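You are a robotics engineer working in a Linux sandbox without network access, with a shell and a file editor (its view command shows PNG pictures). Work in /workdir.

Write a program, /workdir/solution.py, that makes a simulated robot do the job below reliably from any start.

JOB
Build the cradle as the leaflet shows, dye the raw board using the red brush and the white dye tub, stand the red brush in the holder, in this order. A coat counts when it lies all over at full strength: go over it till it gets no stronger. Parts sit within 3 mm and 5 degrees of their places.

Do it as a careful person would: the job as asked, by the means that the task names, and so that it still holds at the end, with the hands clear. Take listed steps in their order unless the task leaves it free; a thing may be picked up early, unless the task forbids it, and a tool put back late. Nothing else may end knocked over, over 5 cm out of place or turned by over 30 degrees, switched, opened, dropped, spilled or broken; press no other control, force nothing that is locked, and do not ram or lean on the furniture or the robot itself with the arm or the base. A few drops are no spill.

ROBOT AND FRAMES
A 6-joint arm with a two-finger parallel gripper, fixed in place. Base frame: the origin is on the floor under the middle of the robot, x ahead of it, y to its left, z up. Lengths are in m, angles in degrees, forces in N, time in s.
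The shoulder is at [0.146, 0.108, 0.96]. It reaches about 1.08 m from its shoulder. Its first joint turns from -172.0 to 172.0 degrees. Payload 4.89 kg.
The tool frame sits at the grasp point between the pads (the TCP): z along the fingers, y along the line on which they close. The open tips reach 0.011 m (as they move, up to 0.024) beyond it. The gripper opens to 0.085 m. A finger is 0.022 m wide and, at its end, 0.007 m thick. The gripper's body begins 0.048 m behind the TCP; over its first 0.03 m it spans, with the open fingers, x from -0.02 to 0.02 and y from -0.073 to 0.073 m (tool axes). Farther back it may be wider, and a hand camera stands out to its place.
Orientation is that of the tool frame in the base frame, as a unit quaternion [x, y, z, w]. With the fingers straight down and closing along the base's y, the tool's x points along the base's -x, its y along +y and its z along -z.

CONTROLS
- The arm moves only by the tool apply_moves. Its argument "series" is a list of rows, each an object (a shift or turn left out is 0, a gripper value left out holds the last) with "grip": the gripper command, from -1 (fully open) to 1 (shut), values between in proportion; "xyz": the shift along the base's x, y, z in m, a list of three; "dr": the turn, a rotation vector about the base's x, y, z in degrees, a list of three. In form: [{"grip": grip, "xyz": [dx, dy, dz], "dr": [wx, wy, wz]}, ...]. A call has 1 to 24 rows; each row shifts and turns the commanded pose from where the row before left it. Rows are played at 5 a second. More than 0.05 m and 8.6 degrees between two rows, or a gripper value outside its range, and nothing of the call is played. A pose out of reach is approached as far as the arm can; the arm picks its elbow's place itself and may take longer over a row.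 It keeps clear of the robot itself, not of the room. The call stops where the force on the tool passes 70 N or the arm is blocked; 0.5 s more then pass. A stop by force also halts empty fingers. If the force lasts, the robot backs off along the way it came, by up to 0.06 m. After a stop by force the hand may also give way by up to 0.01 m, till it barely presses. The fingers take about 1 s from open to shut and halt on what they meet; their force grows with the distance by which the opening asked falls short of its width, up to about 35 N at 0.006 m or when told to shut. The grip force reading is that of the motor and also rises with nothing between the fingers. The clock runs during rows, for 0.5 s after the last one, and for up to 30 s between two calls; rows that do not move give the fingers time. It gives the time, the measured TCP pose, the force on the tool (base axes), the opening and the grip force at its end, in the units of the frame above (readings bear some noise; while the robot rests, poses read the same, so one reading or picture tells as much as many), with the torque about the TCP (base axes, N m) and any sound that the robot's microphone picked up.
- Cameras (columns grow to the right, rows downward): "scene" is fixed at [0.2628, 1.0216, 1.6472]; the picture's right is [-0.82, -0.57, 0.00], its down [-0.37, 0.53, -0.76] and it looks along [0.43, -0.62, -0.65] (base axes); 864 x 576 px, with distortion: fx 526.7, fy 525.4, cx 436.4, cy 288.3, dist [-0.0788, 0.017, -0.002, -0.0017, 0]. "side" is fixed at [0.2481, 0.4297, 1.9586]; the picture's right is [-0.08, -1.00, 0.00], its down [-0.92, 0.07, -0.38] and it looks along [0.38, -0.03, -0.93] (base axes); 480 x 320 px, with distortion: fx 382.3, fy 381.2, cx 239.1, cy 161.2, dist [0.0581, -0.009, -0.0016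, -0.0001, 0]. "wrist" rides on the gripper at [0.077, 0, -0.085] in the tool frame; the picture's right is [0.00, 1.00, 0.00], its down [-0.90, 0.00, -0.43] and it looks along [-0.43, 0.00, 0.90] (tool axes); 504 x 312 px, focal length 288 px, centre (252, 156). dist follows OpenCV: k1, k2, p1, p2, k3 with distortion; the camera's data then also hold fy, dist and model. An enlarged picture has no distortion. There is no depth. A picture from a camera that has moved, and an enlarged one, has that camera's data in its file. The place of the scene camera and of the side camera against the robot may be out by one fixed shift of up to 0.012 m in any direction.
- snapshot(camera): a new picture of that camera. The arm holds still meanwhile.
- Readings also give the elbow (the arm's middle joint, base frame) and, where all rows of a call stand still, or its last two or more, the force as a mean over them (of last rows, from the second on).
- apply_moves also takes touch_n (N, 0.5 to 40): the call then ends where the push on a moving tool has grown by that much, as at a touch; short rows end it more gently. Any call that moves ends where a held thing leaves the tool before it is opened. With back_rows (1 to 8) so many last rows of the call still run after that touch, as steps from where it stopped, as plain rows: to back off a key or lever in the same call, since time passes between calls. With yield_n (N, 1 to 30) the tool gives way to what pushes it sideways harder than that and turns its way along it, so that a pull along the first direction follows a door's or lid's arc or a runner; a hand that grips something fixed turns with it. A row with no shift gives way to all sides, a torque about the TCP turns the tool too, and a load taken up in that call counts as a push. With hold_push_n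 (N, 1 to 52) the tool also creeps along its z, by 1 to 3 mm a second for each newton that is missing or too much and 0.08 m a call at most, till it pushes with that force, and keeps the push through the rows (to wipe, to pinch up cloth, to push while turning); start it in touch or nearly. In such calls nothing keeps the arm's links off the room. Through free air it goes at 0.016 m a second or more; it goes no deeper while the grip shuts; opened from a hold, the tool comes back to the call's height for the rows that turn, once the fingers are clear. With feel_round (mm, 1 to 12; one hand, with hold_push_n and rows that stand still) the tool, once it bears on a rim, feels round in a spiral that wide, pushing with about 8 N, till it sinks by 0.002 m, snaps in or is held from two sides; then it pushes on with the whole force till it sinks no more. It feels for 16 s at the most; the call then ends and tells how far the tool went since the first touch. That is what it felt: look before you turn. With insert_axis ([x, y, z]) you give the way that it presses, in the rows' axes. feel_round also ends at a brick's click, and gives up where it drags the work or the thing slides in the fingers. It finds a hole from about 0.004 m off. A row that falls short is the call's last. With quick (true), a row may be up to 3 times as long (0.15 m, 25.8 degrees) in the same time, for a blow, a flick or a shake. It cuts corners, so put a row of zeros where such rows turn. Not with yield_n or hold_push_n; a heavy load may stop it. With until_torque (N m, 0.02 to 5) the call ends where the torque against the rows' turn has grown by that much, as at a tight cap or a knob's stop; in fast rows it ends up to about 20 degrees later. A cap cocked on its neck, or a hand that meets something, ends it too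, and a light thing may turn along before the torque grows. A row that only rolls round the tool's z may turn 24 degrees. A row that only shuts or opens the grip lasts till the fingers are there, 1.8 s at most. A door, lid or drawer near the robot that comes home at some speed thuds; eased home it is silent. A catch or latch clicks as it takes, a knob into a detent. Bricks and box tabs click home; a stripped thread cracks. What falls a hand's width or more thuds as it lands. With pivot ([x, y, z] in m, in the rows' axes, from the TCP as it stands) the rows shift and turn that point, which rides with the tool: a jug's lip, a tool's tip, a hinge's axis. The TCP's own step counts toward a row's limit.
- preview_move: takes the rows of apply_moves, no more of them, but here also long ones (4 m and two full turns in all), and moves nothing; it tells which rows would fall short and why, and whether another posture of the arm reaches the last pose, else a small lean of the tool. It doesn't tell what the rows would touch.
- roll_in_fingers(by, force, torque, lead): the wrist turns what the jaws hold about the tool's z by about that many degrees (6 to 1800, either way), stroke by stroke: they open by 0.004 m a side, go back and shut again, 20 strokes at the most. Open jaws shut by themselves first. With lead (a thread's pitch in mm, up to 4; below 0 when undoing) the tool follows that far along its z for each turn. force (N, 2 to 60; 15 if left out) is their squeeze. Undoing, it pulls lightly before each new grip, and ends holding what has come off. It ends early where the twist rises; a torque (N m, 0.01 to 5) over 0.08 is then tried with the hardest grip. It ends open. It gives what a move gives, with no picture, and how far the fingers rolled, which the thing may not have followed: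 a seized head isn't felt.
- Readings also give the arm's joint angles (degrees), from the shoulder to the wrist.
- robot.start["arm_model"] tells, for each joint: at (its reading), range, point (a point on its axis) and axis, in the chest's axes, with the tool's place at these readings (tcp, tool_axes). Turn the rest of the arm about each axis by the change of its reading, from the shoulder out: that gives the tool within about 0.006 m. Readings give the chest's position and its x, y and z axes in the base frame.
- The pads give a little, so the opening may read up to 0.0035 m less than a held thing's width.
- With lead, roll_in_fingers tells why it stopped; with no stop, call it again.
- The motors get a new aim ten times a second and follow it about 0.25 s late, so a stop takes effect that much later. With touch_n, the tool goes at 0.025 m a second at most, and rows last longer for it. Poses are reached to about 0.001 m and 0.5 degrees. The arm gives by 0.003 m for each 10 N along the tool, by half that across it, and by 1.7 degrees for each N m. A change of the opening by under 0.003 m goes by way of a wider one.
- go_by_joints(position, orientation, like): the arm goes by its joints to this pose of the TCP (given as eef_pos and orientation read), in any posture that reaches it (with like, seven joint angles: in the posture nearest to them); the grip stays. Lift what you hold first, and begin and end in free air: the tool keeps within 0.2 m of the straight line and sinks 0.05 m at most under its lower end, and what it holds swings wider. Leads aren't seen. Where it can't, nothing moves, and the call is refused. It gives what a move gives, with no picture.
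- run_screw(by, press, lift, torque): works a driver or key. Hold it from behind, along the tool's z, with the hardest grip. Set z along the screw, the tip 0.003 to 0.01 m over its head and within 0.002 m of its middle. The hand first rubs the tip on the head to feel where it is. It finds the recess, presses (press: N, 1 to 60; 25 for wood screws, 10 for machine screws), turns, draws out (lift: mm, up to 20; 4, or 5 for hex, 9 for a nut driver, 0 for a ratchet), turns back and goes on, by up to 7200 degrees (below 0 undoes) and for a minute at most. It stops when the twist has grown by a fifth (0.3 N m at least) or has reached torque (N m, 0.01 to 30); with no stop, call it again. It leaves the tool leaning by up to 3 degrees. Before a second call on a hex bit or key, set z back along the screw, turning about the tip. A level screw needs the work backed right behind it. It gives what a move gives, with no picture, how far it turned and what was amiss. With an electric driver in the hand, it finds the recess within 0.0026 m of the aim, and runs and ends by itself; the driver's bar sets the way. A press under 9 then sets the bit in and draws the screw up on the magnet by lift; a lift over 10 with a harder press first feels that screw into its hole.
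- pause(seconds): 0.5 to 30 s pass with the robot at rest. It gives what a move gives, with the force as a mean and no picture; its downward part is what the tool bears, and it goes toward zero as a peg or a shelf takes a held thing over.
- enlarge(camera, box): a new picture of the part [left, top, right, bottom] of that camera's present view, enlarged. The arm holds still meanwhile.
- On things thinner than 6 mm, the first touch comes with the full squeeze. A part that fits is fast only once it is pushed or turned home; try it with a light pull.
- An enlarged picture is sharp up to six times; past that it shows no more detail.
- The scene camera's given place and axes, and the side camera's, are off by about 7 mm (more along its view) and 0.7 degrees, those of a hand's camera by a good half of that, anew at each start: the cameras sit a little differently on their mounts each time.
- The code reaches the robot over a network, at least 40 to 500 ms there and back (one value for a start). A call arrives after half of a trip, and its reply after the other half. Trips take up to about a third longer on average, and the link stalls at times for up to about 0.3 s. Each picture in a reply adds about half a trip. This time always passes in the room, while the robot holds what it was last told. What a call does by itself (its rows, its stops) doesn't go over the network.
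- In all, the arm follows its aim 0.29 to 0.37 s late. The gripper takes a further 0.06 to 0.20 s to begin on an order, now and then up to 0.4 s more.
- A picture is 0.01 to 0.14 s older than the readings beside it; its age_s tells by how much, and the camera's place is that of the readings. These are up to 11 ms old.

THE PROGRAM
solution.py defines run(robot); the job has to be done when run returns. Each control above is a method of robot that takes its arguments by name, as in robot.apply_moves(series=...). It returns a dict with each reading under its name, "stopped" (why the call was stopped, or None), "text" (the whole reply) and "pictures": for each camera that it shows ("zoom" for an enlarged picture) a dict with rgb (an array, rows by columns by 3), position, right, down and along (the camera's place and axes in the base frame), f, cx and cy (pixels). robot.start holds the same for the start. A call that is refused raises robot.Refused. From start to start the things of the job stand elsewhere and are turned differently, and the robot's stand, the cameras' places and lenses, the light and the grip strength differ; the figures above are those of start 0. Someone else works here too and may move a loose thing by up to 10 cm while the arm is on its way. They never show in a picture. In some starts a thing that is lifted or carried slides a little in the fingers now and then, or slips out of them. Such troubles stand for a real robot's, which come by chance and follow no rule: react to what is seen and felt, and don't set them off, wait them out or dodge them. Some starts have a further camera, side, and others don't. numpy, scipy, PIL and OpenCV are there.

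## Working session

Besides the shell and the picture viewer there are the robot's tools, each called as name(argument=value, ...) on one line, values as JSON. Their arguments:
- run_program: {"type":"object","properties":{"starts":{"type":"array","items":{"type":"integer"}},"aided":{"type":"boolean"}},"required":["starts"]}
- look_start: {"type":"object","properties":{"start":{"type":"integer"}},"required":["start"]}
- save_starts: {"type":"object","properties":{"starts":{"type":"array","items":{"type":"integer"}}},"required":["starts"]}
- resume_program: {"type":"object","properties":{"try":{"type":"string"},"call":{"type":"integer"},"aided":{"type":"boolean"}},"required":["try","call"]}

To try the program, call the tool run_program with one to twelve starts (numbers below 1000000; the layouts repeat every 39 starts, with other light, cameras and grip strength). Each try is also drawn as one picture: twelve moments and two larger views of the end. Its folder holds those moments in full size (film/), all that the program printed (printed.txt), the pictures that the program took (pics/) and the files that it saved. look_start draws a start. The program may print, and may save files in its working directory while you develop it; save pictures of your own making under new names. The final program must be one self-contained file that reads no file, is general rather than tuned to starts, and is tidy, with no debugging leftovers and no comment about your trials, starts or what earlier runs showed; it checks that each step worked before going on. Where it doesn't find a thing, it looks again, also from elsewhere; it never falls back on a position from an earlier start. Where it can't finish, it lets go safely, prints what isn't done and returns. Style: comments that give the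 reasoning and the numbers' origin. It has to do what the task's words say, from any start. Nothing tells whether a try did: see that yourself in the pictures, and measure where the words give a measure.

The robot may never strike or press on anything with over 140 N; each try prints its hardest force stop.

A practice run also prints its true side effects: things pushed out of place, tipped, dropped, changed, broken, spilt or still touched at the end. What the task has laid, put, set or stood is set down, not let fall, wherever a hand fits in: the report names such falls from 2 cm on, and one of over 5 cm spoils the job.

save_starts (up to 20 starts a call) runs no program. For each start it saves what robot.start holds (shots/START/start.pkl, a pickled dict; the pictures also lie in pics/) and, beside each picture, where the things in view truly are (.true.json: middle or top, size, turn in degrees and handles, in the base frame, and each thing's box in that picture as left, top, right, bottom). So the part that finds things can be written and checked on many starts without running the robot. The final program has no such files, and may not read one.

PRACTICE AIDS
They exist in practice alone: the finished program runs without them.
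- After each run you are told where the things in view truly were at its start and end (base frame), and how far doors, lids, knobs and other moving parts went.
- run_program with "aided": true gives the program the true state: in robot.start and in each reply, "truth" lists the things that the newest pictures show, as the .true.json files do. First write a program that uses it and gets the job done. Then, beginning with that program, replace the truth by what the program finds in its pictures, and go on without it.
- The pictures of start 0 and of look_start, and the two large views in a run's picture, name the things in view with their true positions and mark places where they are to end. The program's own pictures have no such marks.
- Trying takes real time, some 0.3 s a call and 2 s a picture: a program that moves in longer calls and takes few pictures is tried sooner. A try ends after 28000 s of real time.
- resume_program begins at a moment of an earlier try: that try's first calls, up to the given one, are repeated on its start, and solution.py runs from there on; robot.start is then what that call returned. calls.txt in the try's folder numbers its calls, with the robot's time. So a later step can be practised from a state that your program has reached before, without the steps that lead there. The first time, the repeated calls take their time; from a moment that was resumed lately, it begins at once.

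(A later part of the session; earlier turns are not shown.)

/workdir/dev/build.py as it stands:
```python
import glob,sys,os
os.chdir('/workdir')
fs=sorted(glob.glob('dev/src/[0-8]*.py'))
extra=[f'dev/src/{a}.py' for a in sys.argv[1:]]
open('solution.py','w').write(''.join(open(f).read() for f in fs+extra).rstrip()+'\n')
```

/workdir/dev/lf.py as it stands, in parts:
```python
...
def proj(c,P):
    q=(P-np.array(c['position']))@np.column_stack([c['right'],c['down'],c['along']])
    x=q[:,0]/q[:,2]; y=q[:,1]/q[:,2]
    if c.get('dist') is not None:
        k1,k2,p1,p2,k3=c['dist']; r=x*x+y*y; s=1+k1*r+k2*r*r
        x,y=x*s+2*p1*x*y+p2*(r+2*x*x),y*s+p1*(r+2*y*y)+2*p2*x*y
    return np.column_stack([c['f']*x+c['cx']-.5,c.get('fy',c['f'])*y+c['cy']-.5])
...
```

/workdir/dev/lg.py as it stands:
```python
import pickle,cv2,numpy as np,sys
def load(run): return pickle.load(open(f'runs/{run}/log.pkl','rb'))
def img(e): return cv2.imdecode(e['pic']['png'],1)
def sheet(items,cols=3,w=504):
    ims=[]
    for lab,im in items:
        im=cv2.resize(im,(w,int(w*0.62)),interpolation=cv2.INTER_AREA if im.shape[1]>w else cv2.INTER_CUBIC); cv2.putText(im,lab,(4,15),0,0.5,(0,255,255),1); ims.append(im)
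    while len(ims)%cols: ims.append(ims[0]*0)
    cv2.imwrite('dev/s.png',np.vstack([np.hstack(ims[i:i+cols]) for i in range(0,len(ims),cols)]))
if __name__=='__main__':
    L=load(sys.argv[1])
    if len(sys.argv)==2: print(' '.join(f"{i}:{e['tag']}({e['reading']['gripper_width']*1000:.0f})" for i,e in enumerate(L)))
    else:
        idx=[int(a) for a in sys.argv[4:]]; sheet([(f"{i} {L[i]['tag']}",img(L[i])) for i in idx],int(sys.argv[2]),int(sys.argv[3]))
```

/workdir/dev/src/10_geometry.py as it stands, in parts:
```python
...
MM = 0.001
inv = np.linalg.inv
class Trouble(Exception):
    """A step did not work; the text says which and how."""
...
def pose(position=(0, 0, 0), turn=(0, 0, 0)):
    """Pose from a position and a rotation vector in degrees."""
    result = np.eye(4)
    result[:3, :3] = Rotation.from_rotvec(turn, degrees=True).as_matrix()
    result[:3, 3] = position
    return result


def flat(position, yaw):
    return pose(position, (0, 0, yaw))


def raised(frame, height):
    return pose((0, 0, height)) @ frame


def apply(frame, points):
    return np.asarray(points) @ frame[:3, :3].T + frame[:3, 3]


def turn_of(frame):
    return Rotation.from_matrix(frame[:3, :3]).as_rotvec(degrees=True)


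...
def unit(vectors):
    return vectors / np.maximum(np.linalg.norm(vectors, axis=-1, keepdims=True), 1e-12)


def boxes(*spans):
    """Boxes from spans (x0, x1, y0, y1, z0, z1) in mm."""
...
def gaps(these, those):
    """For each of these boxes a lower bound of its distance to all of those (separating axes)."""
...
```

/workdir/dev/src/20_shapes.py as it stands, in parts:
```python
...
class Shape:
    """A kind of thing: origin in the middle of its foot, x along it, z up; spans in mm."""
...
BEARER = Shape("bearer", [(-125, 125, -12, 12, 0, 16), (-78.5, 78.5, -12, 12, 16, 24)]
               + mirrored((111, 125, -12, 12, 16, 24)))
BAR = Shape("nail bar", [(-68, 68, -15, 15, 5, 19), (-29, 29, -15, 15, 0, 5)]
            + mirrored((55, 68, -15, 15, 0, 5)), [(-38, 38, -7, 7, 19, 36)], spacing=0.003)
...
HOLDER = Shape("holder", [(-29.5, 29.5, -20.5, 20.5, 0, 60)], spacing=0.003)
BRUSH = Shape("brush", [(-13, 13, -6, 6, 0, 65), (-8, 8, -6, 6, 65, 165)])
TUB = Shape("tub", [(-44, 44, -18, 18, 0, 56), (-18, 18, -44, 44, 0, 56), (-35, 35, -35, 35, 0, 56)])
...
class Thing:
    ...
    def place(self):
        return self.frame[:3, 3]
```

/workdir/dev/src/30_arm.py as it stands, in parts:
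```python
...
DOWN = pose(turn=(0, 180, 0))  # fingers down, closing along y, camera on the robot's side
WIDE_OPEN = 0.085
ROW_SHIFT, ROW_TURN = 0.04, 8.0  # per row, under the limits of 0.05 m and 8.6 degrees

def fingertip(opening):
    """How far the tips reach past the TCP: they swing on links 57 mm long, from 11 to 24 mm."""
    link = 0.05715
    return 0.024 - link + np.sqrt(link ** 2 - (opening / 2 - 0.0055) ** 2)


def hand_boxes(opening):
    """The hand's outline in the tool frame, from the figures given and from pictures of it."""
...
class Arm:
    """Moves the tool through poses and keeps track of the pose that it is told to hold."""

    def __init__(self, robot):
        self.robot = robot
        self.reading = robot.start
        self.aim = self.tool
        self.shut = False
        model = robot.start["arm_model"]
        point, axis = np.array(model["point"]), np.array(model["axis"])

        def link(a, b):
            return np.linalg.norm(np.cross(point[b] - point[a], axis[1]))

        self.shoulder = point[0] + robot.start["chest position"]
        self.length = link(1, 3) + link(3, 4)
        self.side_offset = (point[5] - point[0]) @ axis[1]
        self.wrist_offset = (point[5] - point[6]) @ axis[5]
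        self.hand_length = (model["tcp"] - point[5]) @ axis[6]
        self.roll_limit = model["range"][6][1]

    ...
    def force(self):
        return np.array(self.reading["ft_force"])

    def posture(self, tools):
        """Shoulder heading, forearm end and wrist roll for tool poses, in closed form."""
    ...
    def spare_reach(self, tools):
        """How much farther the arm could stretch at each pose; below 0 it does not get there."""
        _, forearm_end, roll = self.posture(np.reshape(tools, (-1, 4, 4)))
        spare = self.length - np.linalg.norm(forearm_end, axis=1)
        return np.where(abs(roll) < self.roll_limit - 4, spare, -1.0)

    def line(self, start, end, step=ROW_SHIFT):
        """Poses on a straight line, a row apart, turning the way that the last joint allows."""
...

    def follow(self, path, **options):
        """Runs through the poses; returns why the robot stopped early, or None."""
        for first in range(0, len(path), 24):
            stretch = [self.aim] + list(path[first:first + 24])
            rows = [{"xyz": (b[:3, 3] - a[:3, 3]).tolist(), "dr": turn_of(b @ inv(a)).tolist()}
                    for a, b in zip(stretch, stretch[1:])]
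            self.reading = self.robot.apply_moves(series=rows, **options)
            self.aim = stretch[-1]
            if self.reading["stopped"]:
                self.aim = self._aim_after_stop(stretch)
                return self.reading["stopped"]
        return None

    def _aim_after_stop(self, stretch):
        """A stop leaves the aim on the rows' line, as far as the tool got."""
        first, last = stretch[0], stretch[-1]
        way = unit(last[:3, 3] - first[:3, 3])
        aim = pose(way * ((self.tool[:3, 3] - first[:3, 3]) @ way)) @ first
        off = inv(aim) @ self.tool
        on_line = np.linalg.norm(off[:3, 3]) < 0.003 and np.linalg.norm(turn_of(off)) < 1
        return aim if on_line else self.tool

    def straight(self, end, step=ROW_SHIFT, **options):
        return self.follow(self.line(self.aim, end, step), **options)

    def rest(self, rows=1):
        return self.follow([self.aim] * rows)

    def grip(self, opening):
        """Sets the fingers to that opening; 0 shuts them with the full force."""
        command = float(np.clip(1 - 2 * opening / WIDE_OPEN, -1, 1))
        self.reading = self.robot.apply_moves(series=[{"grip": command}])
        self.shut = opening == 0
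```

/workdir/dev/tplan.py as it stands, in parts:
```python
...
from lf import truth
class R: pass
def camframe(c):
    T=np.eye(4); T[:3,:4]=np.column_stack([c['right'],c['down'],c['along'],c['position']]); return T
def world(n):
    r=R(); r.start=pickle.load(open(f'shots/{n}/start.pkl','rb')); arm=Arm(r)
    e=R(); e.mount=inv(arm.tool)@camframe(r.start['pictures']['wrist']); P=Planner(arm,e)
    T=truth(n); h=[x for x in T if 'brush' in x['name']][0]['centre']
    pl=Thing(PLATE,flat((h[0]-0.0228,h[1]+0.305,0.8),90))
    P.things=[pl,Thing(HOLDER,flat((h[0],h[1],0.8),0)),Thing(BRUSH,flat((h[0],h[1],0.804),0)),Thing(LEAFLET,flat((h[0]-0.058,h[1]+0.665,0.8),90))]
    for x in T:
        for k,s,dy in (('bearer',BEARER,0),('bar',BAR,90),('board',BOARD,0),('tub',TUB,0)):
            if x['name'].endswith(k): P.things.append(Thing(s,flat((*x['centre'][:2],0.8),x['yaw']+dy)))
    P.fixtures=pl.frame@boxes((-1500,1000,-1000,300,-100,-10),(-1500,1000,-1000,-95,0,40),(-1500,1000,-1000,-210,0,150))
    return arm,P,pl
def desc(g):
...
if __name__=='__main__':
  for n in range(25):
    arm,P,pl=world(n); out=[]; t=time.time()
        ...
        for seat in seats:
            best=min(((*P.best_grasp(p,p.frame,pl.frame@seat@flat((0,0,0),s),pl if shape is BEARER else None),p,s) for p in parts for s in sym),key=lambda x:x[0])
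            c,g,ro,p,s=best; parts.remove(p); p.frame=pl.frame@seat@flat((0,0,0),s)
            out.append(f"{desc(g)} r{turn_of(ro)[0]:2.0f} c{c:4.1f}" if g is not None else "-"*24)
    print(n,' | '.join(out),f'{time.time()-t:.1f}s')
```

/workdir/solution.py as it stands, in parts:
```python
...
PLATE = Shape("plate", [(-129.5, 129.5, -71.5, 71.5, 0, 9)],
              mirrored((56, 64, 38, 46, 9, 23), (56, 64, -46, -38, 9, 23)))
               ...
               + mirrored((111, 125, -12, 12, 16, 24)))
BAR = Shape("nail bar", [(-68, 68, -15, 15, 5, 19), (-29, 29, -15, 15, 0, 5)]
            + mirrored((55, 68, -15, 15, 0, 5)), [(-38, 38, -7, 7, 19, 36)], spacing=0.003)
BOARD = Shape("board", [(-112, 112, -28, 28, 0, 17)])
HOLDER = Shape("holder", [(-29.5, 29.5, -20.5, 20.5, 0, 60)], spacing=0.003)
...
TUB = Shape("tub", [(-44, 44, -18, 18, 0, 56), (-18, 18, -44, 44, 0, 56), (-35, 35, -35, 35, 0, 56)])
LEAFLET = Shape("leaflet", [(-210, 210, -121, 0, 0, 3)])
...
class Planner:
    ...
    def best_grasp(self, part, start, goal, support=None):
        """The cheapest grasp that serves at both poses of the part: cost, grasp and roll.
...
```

View /workdir/dev/s.png

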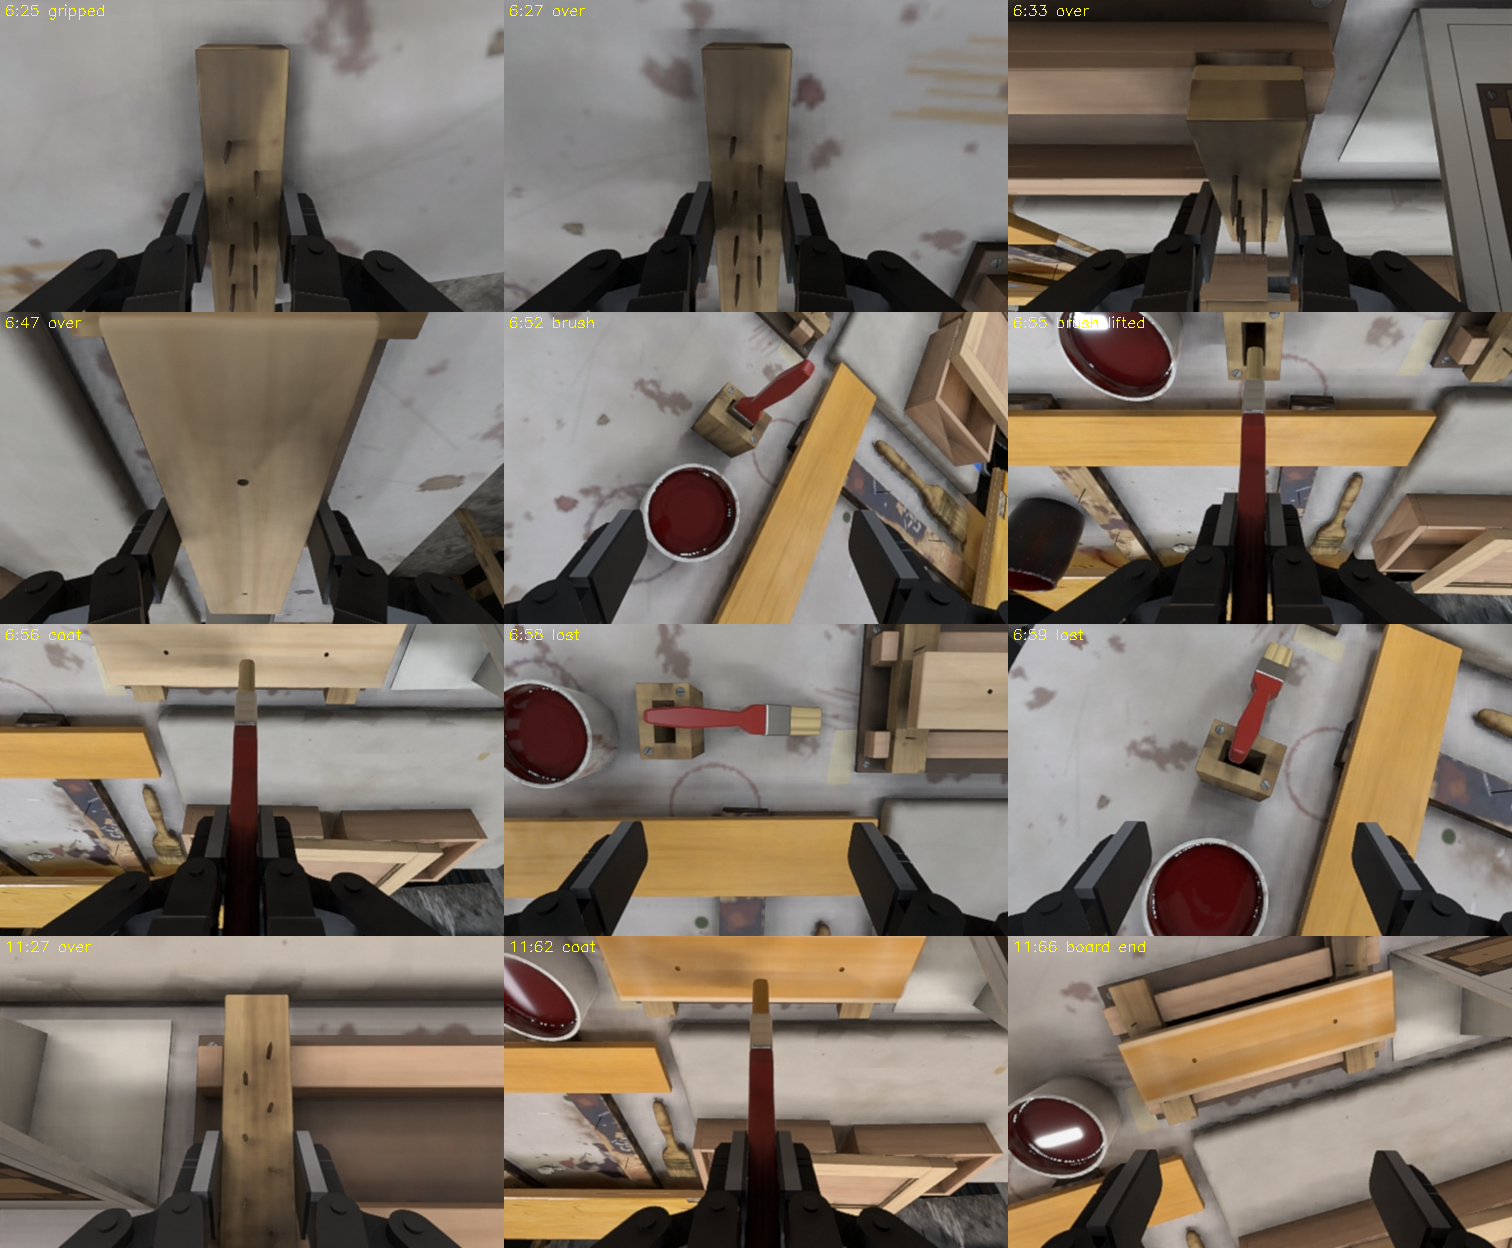

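```bash
cd /workdir/dev/src; python3 - <<'E'
s=open('30_arm.py').read()
s=s.replace('''    """Moves the tool through poses and keeps track of the pose that it is told to hold."""''','''    """Moves the tool through poses.

    The tool drifts a few millimetres off its commanded pose as it travels, but its reading is true.
    So every move starts from the reading, and fine work goes in short steps that each correct the last.
    """''')
s=s.replace("        self.aim = self.tool\n        self.shut = False\n","")
a=s.index('    def follow(')
s=s[:a]+'''    def follow(self, path, **options):
        """Runs through the poses; returns why the robot stopped early, or None."""
        while len(path):
            stretch = [self.tool] + self.line(self.tool, path[0], 0.048) + list(path[1:])
            stretch, path = stretch[:25], stretch[25:]
            rows = [{"xyz": (b[:3, 3] - a[:3, 3]).tolist(), "dr": turn_of(b @ inv(a)).tolist()}
                    for a, b in zip(stretch, stretch[1:])]
            self.reading = self.robot.apply_moves(series=rows, **options)
            if self.reading["stopped"]:
                return self.reading["stopped"]
        return None

    def straight(self, end, step=ROW_SHIFT, **options):
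        return self.follow(self.line(self.tool, end, step), **options)

    def settle(self, target, within):
        """Corrects the pose till it is within that distance of the target; each move jitters by 0.4 mm."""
        for _ in range(6):
            off = inv(self.tool) @ target
            if np.linalg.norm(off[:3, 3]) < within and np.linalg.norm(turn_of(off)) < 0.25:
                break
            self.straight(target)

    def creep(self, target, step, touch):
        """Goes to the target in corrected steps; returns whether it touched something on the way."""
        return any(self.straight(waypoint, touch_n=touch) for waypoint in self.line(self.tool, target, step))

    def rest(self, rows=1):
        self.reading = self.robot.apply_moves(series=[{}] * rows)

    def grip(self, opening):
        """Sets the fingers to that opening; 0 shuts them with the full force."""
        command = float(np.clip(1 - 2 * opening / WIDE_OPEN, -1, 1))
        self.reading = self.robot.apply_moves(series=[{"grip": command}])


'''
s=s.replace("ROW_SHIFT, ROW_TURN = 0.04, 8.0","ROW_SHIFT, ROW_TURN = 0.04, 7.5")
open('30_arm.py','w').write(s)

s=open('20_shapes.py').read()
s=s.replace('''BRUSH = Shape("brush", [(-13, 13, -6, 6, 0, 65), (-8, 8, -6, 6, 65, 165)])''','''BRUSH = Shape("brush", [(-82.5, -10, -13, 13, 0, 12), (-10, 82.5, -8, 8, 0, 12)])''')
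open('20_shapes.py','w').write(s)
E
cat > 40_plan.py <<'E'
# ---------------------------------------------------------------- planning
HOVER = 0.05  # the open hand comes in this far above a grasp: over the tallest part (36 mm)
LIFT = 0.022  # parts are carried low, so that one that slips has little way to fall
PLAY = 0.010  # the fingers come down this much wider than what they take
BENCH_GIVE = 0.010  # the bench's box lies this much too low, as the fingertips work 3 mm over it


def about_length(shape, angle):
    """A turn of a shape about its own long axis."""
    middle = pose((0, 0, shape.size[2] / 2))
    return middle @ pose(turn=(angle, 0, 0)) @ inv(middle)


class Grasp:
    """The tool's pose in a part's frame, the width between the pads, and what speaks against it."""

    def __init__(self, frame=None, width=0, cost=np.inf, roll=0):
        self.frame, self.width, self.cost, self.roll = frame, width, cost, roll


class Planner:
    """Chooses grasps, viewpoints and routes that the arm reaches and that touch nothing."""

    def __init__(self, arm, eye):
        self.arm, self.eye = arm, eye
        self.things = []
        self.bench = 0.0
        self.fixtures = boxes((0, 2000, -2000, 2000, 0, 1))

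    def obstacles(self, *without):
        return np.concatenate([self.fixtures] + [thing.frame @ thing.shape.hull
                                                 for thing in self.things if thing not in without])

    def room(self, tools, moving, obstacles):
        """Clearance at each tool pose, of the boxes that ride with it and of the forearm's end."""
        tools = np.reshape(tools, (-1, 4, 4))
        joint = np.tile(boxes((-65, 65) * 3), (len(tools), 1, 1))
        joint[:, :3, 3] = self.arm.posture(tools)[1] + self.arm.shoulder
        placed = np.concatenate([tools[:, None] @ moving, joint[:, None]], axis=1)
        return gaps(placed.reshape(-1, 4, 4), obstacles).reshape(len(tools), -1).min(1)

    def route(self, end, moving, obstacles, step):
        """Poses from here to `end`: the shortest of some detours that keeps clear."""
        start = self.arm.tool
        a, b = start[:3, 3], end[:3, 3]
        options = [[start, end]]
        for rise, back in itertools.product((0, 0.01, 0.02, 0.04, 0.07, 0.12, 0.2, 0.3), (0, 0.04, 0.1, 0.22)):
            z, x = max(a[2], b[2]) + rise, min(a[0], b[0]) - back
            for xa, xb in ((a[0] - back, b[0] - back), (x, x)):
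                for turned in (start, end):
                    up, over, above = start.copy(), turned.copy(), end.copy()
                    up[:3, 3], above[:3, 3] = (xa, a[1], z), (xb, b[1], z)
                    over[:3, 3] = (up if turned is end else above)[:3, 3]
                    options += [[start, up, above, end], [start, up, over, above, end]]
        options.sort(key=lambda way: 0.02 * len(way) + 3 * way[1][2, 3] + sum(
            np.linalg.norm(q[:3, 3] - p[:3, 3]) for p, q in zip(way, way[1:])))
        at_ends = self.room([start, end], moving, obstacles)
        reach = min(0.008, self.arm.spare_reach([start, end]).min() - MM)
        best_slack, best = -0.010, None
        for way in options:
            fine = np.array([t for p, q in zip(way, way[1:]) for t in self.arm.line(p, q, 0.015)])
            if self.arm.spare_reach(fine).min() < reach:
                continue
            # 16 mm cover the drift and a slide in the fingers; close to the ends less has to do.
            from_ends = np.linalg.norm(fine[:, None, :3, 3] - [a, b], axis=2)
            wanted = np.minimum((at_ends - MM + 0.1 * from_ends).min(1), 0.016)
            room = self.room(fine, moving, obstacles)
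            if (room - wanted).min() > best_slack and room.min() > min(0.002, at_ends.min() - MM):
                best_slack, best = (room - wanted).min(), way
            if best_slack >= 0:
                break
        if best is None:
            raise Trouble("found no clear route")
        # A still row at each corner lets the arm catch up with its aim.
        return [t for p, q in zip(best, best[1:]) for t in self.arm.line(p, q, step) + [q]]

    def viewpoint(self, target, distance, yaw, moving, tilt=(0, 0)):
        """A tool pose whose camera looks at `target`.

        The view is straight down (or tilted as asked) where the arm can; else it leans toward the robot.
        """
        ray = self.eye.mount[:3, :3] @ unit(np.array([0, -0.05, 1]))  # a little clear of the fingers
        upright = pose(turn=(0, np.degrees(np.arctan2(-ray[0], ray[2])), 0)) @ DOWN
        outward = unit((target - self.arm.shoulder) * (1, 1, 0))
        options = sorted(itertools.product(range(0, 51, 5), (0, -15, 15, -30, 30, -60, 60, -90, 90), (1, 1.25, 1.6)),
                         key=lambda o: o[0] + abs(o[1]) / 2 + 60 * (o[2] - 1))
        for lean, spin, farther in options:
            tool = (pose(target, lean * np.cross((0, 0, -1), outward)) @ pose(turn=(*tilt, 0))
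                    @ flat((0, 0, 0), yaw + spin) @ upright @ pose(-self.eye.mount[:3, 3] - ray * distance * farther))
            if self.arm.spare_reach(tool)[0] > 0.02 and self.room(tool, moving, self.obstacles())[0] > 0.025:
                return tool
        raise Trouble("found no place to look from")

    @functools.cache
    def grasps(self, shape):
        """For each of a part's four long faces: the width across it, grasps from that side, their costs."""
        families = []
        for face in range(4):
            width, height = shape.size[1:] if face % 2 == 0 else shape.size[:0:-1]
            offsets = np.linspace(-1, 1, 9) * shape.size[0] / 4
            if shape is BAR:  # between the bearers, or else past the nails
                offsets = np.linspace(-0.008, 0.008, 5) if face % 2 == 0 else np.array([-0.06, 0.06])
            if shape is BRUSH:  # on the thick of its handle
                offsets, width, height = np.linspace(0.025, 0.055, 4), min(width, 0.017), min(height, 0.017)
            tip = fingertip(width)
            toward = pose((0, 0, shape.size[2] / 2), (90 * face, 0, 0))
            frames, costs = [], []
            for side, lean in itertools.product((0, 180), range(-75, 76, 5)):
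                sin, cos = np.sin(np.radians(lean)), np.cos(np.radians(lean))
                turn = flat((0, 0, 0), side) @ pose(turn=(0, lean, 0)) @ DOWN
                # Either the pads' middle lies on the part's axis, or, for a part that lies on something,
                # their lowest corner stays 3 or 8 mm over its far face.
                lowest = tip * cos + 0.011 * abs(sin) - height / 2
                for above, past, cost in ((0.005 * cos, 0.005, 0), (lowest + 0.003, 0.014, 0.5), (lowest + 0.008, 0.014, 2)):
                    for offset in offsets:
                        frames.append(toward @ pose((offset - past * turn[0, 2], 0, above)) @ turn)
                        costs.append(cost + (abs(offset - 0.045) / 0.03 + (abs(lean) < 65) * 0.3 + (width > 0.015)
                                             if shape is BRUSH else abs(offset) / 0.03 + abs(lean) / 90))
            frames = np.array(frames)
            # A slide along the part shows only if the camera sees one of its cross edges.
            across = (abs(shape.edges[:, 1:] @ toward[:3, 1]).max(1) < 0.5) & (
                (shape.edges[:, 1:] @ toward[:3, 2]).max(1) > 0.5)
            seen = np.array([apply(camera, shape.edges[across, 0]) for camera in inv(frames @ self.eye.mount)])
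            in_view = ((seen[..., 1] > -0.44 * seen[..., 2]) & (seen[..., 1] < 0.3 * seen[..., 2])).any(1)
            hand = hand_boxes(width + PLAY)
            clear = gaps((frames[:, None] @ hand).reshape(-1, 4, 4), shape.hull).reshape(len(frames), -1).min(1)
            keep = clear > (0.003 if shape is not BRUSH else -0.001)
            families.append((width, frames[keep], (np.array(costs) + 4 * ~in_view)[keep]))
        return families

    def strain(self, tools, opening, obstacles, floor):
        """Cost of working at these poses: it grows as clearance or reach run short."""
        hand = hand_boxes(opening)
        placed = tools[:, None] @ hand
        lowest = (placed[..., 2, 3] - abs(placed[..., 2, :3]).sum(2)).min(1)
        reach = np.minimum(self.arm.spare_reach(tools), self.arm.spare_reach(raised(tools, HOVER)))
        cost = np.full(len(tools), np.inf)
        usable = (lowest > floor + 0.0015) & (reach > 0.003) & (tools[:, 2, 2] < -0.45)
        if usable.any():
            room = np.min([self.room(raised(tools[usable], up), hand, obstacles) for up in (0, HOVER)], axis=0)
            cost[usable] = np.where(room > MM, np.maximum(0.010 - room, 0) / 0.003, np.inf)
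        return cost + np.maximum(0.02 - reach, 0) / 0.006

    def ways_to_take(self, part, frame):
        """The grasps that are possible with the part at that pose, cheapest first.

        Beside the leaflet the knuckles need room, so the hand may come down rolled a few degrees
        about the part's length; the part turns flush with the pads as they shut.
        """
        found = []
        for (width, frames, costs), roll in itertools.product(self.grasps(part.shape), (0, -5, 5)):
            tools = frame @ about_length(part.shape, roll) @ frames
            total = costs + abs(roll) / 3 + self.strain(tools, width + PLAY, self.obstacles(part), self.bench)
            found += [Grasp(frames[i], width, total[i], roll) for i in np.nonzero(np.isfinite(total))[0]]
        return sorted(found, key=lambda grasp: grasp.cost)

    def best_for(self, part, grasps, goal, support=None):
        """The cheapest of the grasps once setting the part down at `goal` is counted in."""
        best = Grasp()
        floor = self.bench if support is None else support.place[2] + support.shape.size[2]
        for width in {grasp.width for grasp in grasps}:
            group = [grasp for grasp in grasps if grasp.width == width]
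            tools = goal @ np.array([grasp.frame for grasp in group])
            total = [grasp.cost for grasp in group] + self.strain(tools, width + PLAY, self.obstacles(part, support), floor)
            if total.min() < best.cost:
                chosen = group[np.argmin(total)]
                best = Grasp(chosen.frame, width, total.min(), chosen.roll)
        return best


E
cd /workdir; python3 dev/build.py; python3 - <<'E'
s=open('dev/tplan.py').read()
s=s.replace("Thing(BRUSH,flat((h[0],h[1],0.804),0))","Thing(BRUSH,flat((h[0],h[1],0.804),90)@STAND)").replace("class R: pass","class R: pass\nSTAND=pose((0,0,0.0825),(0,-90,0))@pose((0,0,-0.006))")
s=s.replace("    return arm,P,pl","    P.bench=0.8; return arm,P,pl")
s=s.replace("best=min(((*P.best_grasp(p,p.frame,pl.frame@seat@flat((0,0,0),s),pl if shape is BEARER else None),p,s) for p in parts for s in sym),key=lambda x:x[0])","best=min(((P.best_for(p,w,pl.frame@seat@flat((0,0,0),s),pl if shape is BEARER else None),p,s) for p in parts for w in [P.ways_to_take(p,p.frame)] for s in sym),key=lambda x:x[0].cost)")
s=s.replace("c,g,ro,p,s=best","G,p,s=best; c,g,ro=G.cost,G.frame,G.roll").replace("turn_of(ro)[0]","ro").replace("for n in range(25):","for n in (4,6,11,23):")
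s=s.replace("    print(n,","    b=P.things[2]; w=P.ways_to_take(b,b.frame); print([(turn_of(b.frame@g.frame@DOWN).round(),((b.frame@g.frame)[:3,3]).round(3),round(g.cost,1),g.width) for g in w[:3]])\n    print(n,")
open('dev/tplan.py','w').write(s)
E
python3 dev/tplan.py
```

```text
[(array([ -0., -25.,  -0.]), array([ 0.926, -0.115,  0.936]), np.float64(0.0), np.float64(0.012)), (array([ -0., -20.,  -0.]), array([ 0.926, -0.115,  0.936]), np.float64(0.0), np.float64(0.012)), (array([ -0., -15.,  -0.]), array([ 0.927, -0.115,  0.936]), np.float64(0.0), np.float64(0.012))]
4 s1 l-25 o  0 r 0 c 0.9 | s1 l-20 o  0 r 5 c 4.2 | s0 l-45 o -8 r 0 c 2.5 | s0 l -0 o  0 r 0 c 0.5 | s0 l -0 o-42 r 0 c 2.0 6.8s
[(array([ 39.,   0., 176.]), array([ 0.78 , -0.165,  0.936]), np.float64(0.0), np.float64(0.012)), (array([ 31.,   0., 177.]), array([ 0.78 , -0.165,  0.936]), np.float64(0.0), np.float64(0.012)), (array([ 23.,   0., 178.]), array([ 0.779, -0.165,  0.936]), np.float64(0.0), np.float64(0.012))]
6 s0 l-15 o  0 r 0 c 0.7 | s0 l-15 o  0 r 0 c 0.7 | ------------------------ | s0 l -0 o  0 r 0 c 0.5 | s0 l-45 o  0 r 0 c 1.0 8.9s
[(array([ -0., -25.,  -0.]), array([ 0.876, -0.015,  0.936]), np.float64(0.0), np.float64(0.012)), (array([ -0., -20.,  -0.]), array([ 0.876, -0.015,  0.936]), np.float64(0.0), np.float64(0.012)), (array([ -0., -15.,  -0.]), array([ 0.877, -0.015,  0.936]), np.float64(0.0), np.float64(0.012))]
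11 s1 l-15 o  0 r 0 c 0.7 | s1 l-10 o-16 r 5 c 4.9 | s1 l 55 o  4 r 0 c 2.3 | s0 l -0 o  0 r 0 c 0.5 | s0 l-45 o  0 r 0 c 1.0 7.3s
[(array([ -0., -25.,  -0.]), array([ 0.926, -0.015,  0.936]), np.float64(0.0), np.float64(0.012)), (array([ -0., -20.,  -0.]), array([ 0.926, -0.015,  0.936]), np.float64(0.0), np.float64(0.012)), (array([ -0., -15.,  -0.]), array([ 0.927, -0.015,  0.936]), np.float64(0.0), np.float64(0.012))]
23 s1 l-35 o-16 r 0 c 2.2 | s0 l-20 o  0 r 0 c 1.0 | s1 l 55 o  4 r 0 c 2.3 | s0 l -0 o  0 r 0 c 0.5 | s0 l-45 o  0 r 0 c 1.0 7.0s
```

```bash
cd /workdir; cat > dev/cols.py <<'E'
import sys,pickle; sys.path[:0]=['.','dev']
from solution import *
from lf import truth,proj
from tplan import world
import lg
import matplotlib; matplotlib.use('Agg'); import matplotlib.pyplot as plt
def feat(rgb):
    l=np.log(np.asarray(rgb,float)+4); return np.stack([l[...,0]-l[...,1],l[...,1]-l[...,2],l.mean(-1)],-1)
def white(rgb):
    f=feat(rgb[:200]).reshape(-1,3); ok=(np.hypot(f[:,0],f[:,1])<0.2); f=f[ok]; f=f[f[:,2]>np.percentile(f[:,2],60)]; return np.median(f,0)
D={}
def add(c,things,W):
    for t in things:
        n=t.shape.name; L,Wd,H=t.shape.size
        if n in('bearer','nail bar','board','plate'): P=np.array([[x,y,H] for x in np.linspace(-.28,.28,9)*L for y in (-.1*Wd,.1*Wd)]); 
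        elif n=='tub': P=np.array([[x,y,0.04] for x in (0.0,.01,.02) for y in(-.01,0,.01)]); P=P@t.frame[:3,:3]
        elif n=='holder': P=np.array([[-0.0295,y,z] for z in (0.02,.03,.04) for y in(-.008,0,.008)])
        else: continue
        uv=proj(c,apply(t.frame,P)); ok=(uv[:,0]>2)&(uv[:,0]<500)&(uv[:,1]>2)&(uv[:,1]<200)
        if ok.sum()>4:
            u=uv[ok].round().astype(int); D.setdefault(n,[]).append(np.median(feat(c['rgb'][u[:,1],u[:,0]]),0)-W)
Ws=[]
for n in range(25):
    arm,P,pl=world(n); c=arm.robot.start['pictures']['wrist']; W=white(c['rgb']); Ws.append(W); add(c,P.things,W)
    f=feat(c['rgb']).reshape(-1,3)-W; r=f[(f[:,0]>0.6)]
for run in ('014_start4','014_start6','014_start11','014_start23'):
    L=lg.load(run); S={s.name:s for s in (PLATE,BEARER,BAR,BOARD,TUB,HOLDER,BRUSH,LEAFLET)}
    W=np.median([white(lg.img(e)[:,:,::-1]) for e in L[:3]],0); print(run,[white(lg.img(e)[:,:,::-1]).round(2) for e in L[:5]])
    for e in L[:16]:
        if e['held']: continue
        c=dict(e['pic']); c['rgb']=lg.img(e)[:,:,::-1]; add(c,[Thing(S[a],b) for a,b in e['things']],W)
print(np.array(Ws).round(2).min(0),np.array(Ws).round(2).max(0))
fig,ax=plt.subplots(1,2,figsize=(14,6))
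for n,v in D.items():
    v=np.array(v); print(n,len(v),np.median(v,0).round(3),v.std(0).round(3)); ax[0].plot(v[:,0],v[:,1],'.',label=n); ax[1].plot(v[:,0]+v[:,1],v[:,2],'.')
ax[0].legend(); ax[0].set_xlim(-.1,.5); ax[1].set_xlim(-.1,1); plt.tight_layout(); plt.savefig('dev/s.png',dpi=80)
E
sed -i 's/^if __name__/if __name__/' dev/tplan.py; python3 dev/cols.py
```

```text
Traceback (most recent call last):
  File "/workdir/dev/cols.py", line 6, in <module>
    import matplotlib; matplotlib.use('Agg'); import matplotlib.pyplot as plt
    ^^^^^^^^^^^^^^^^^
ModuleNotFoundError: No module named 'matplotlib'
```

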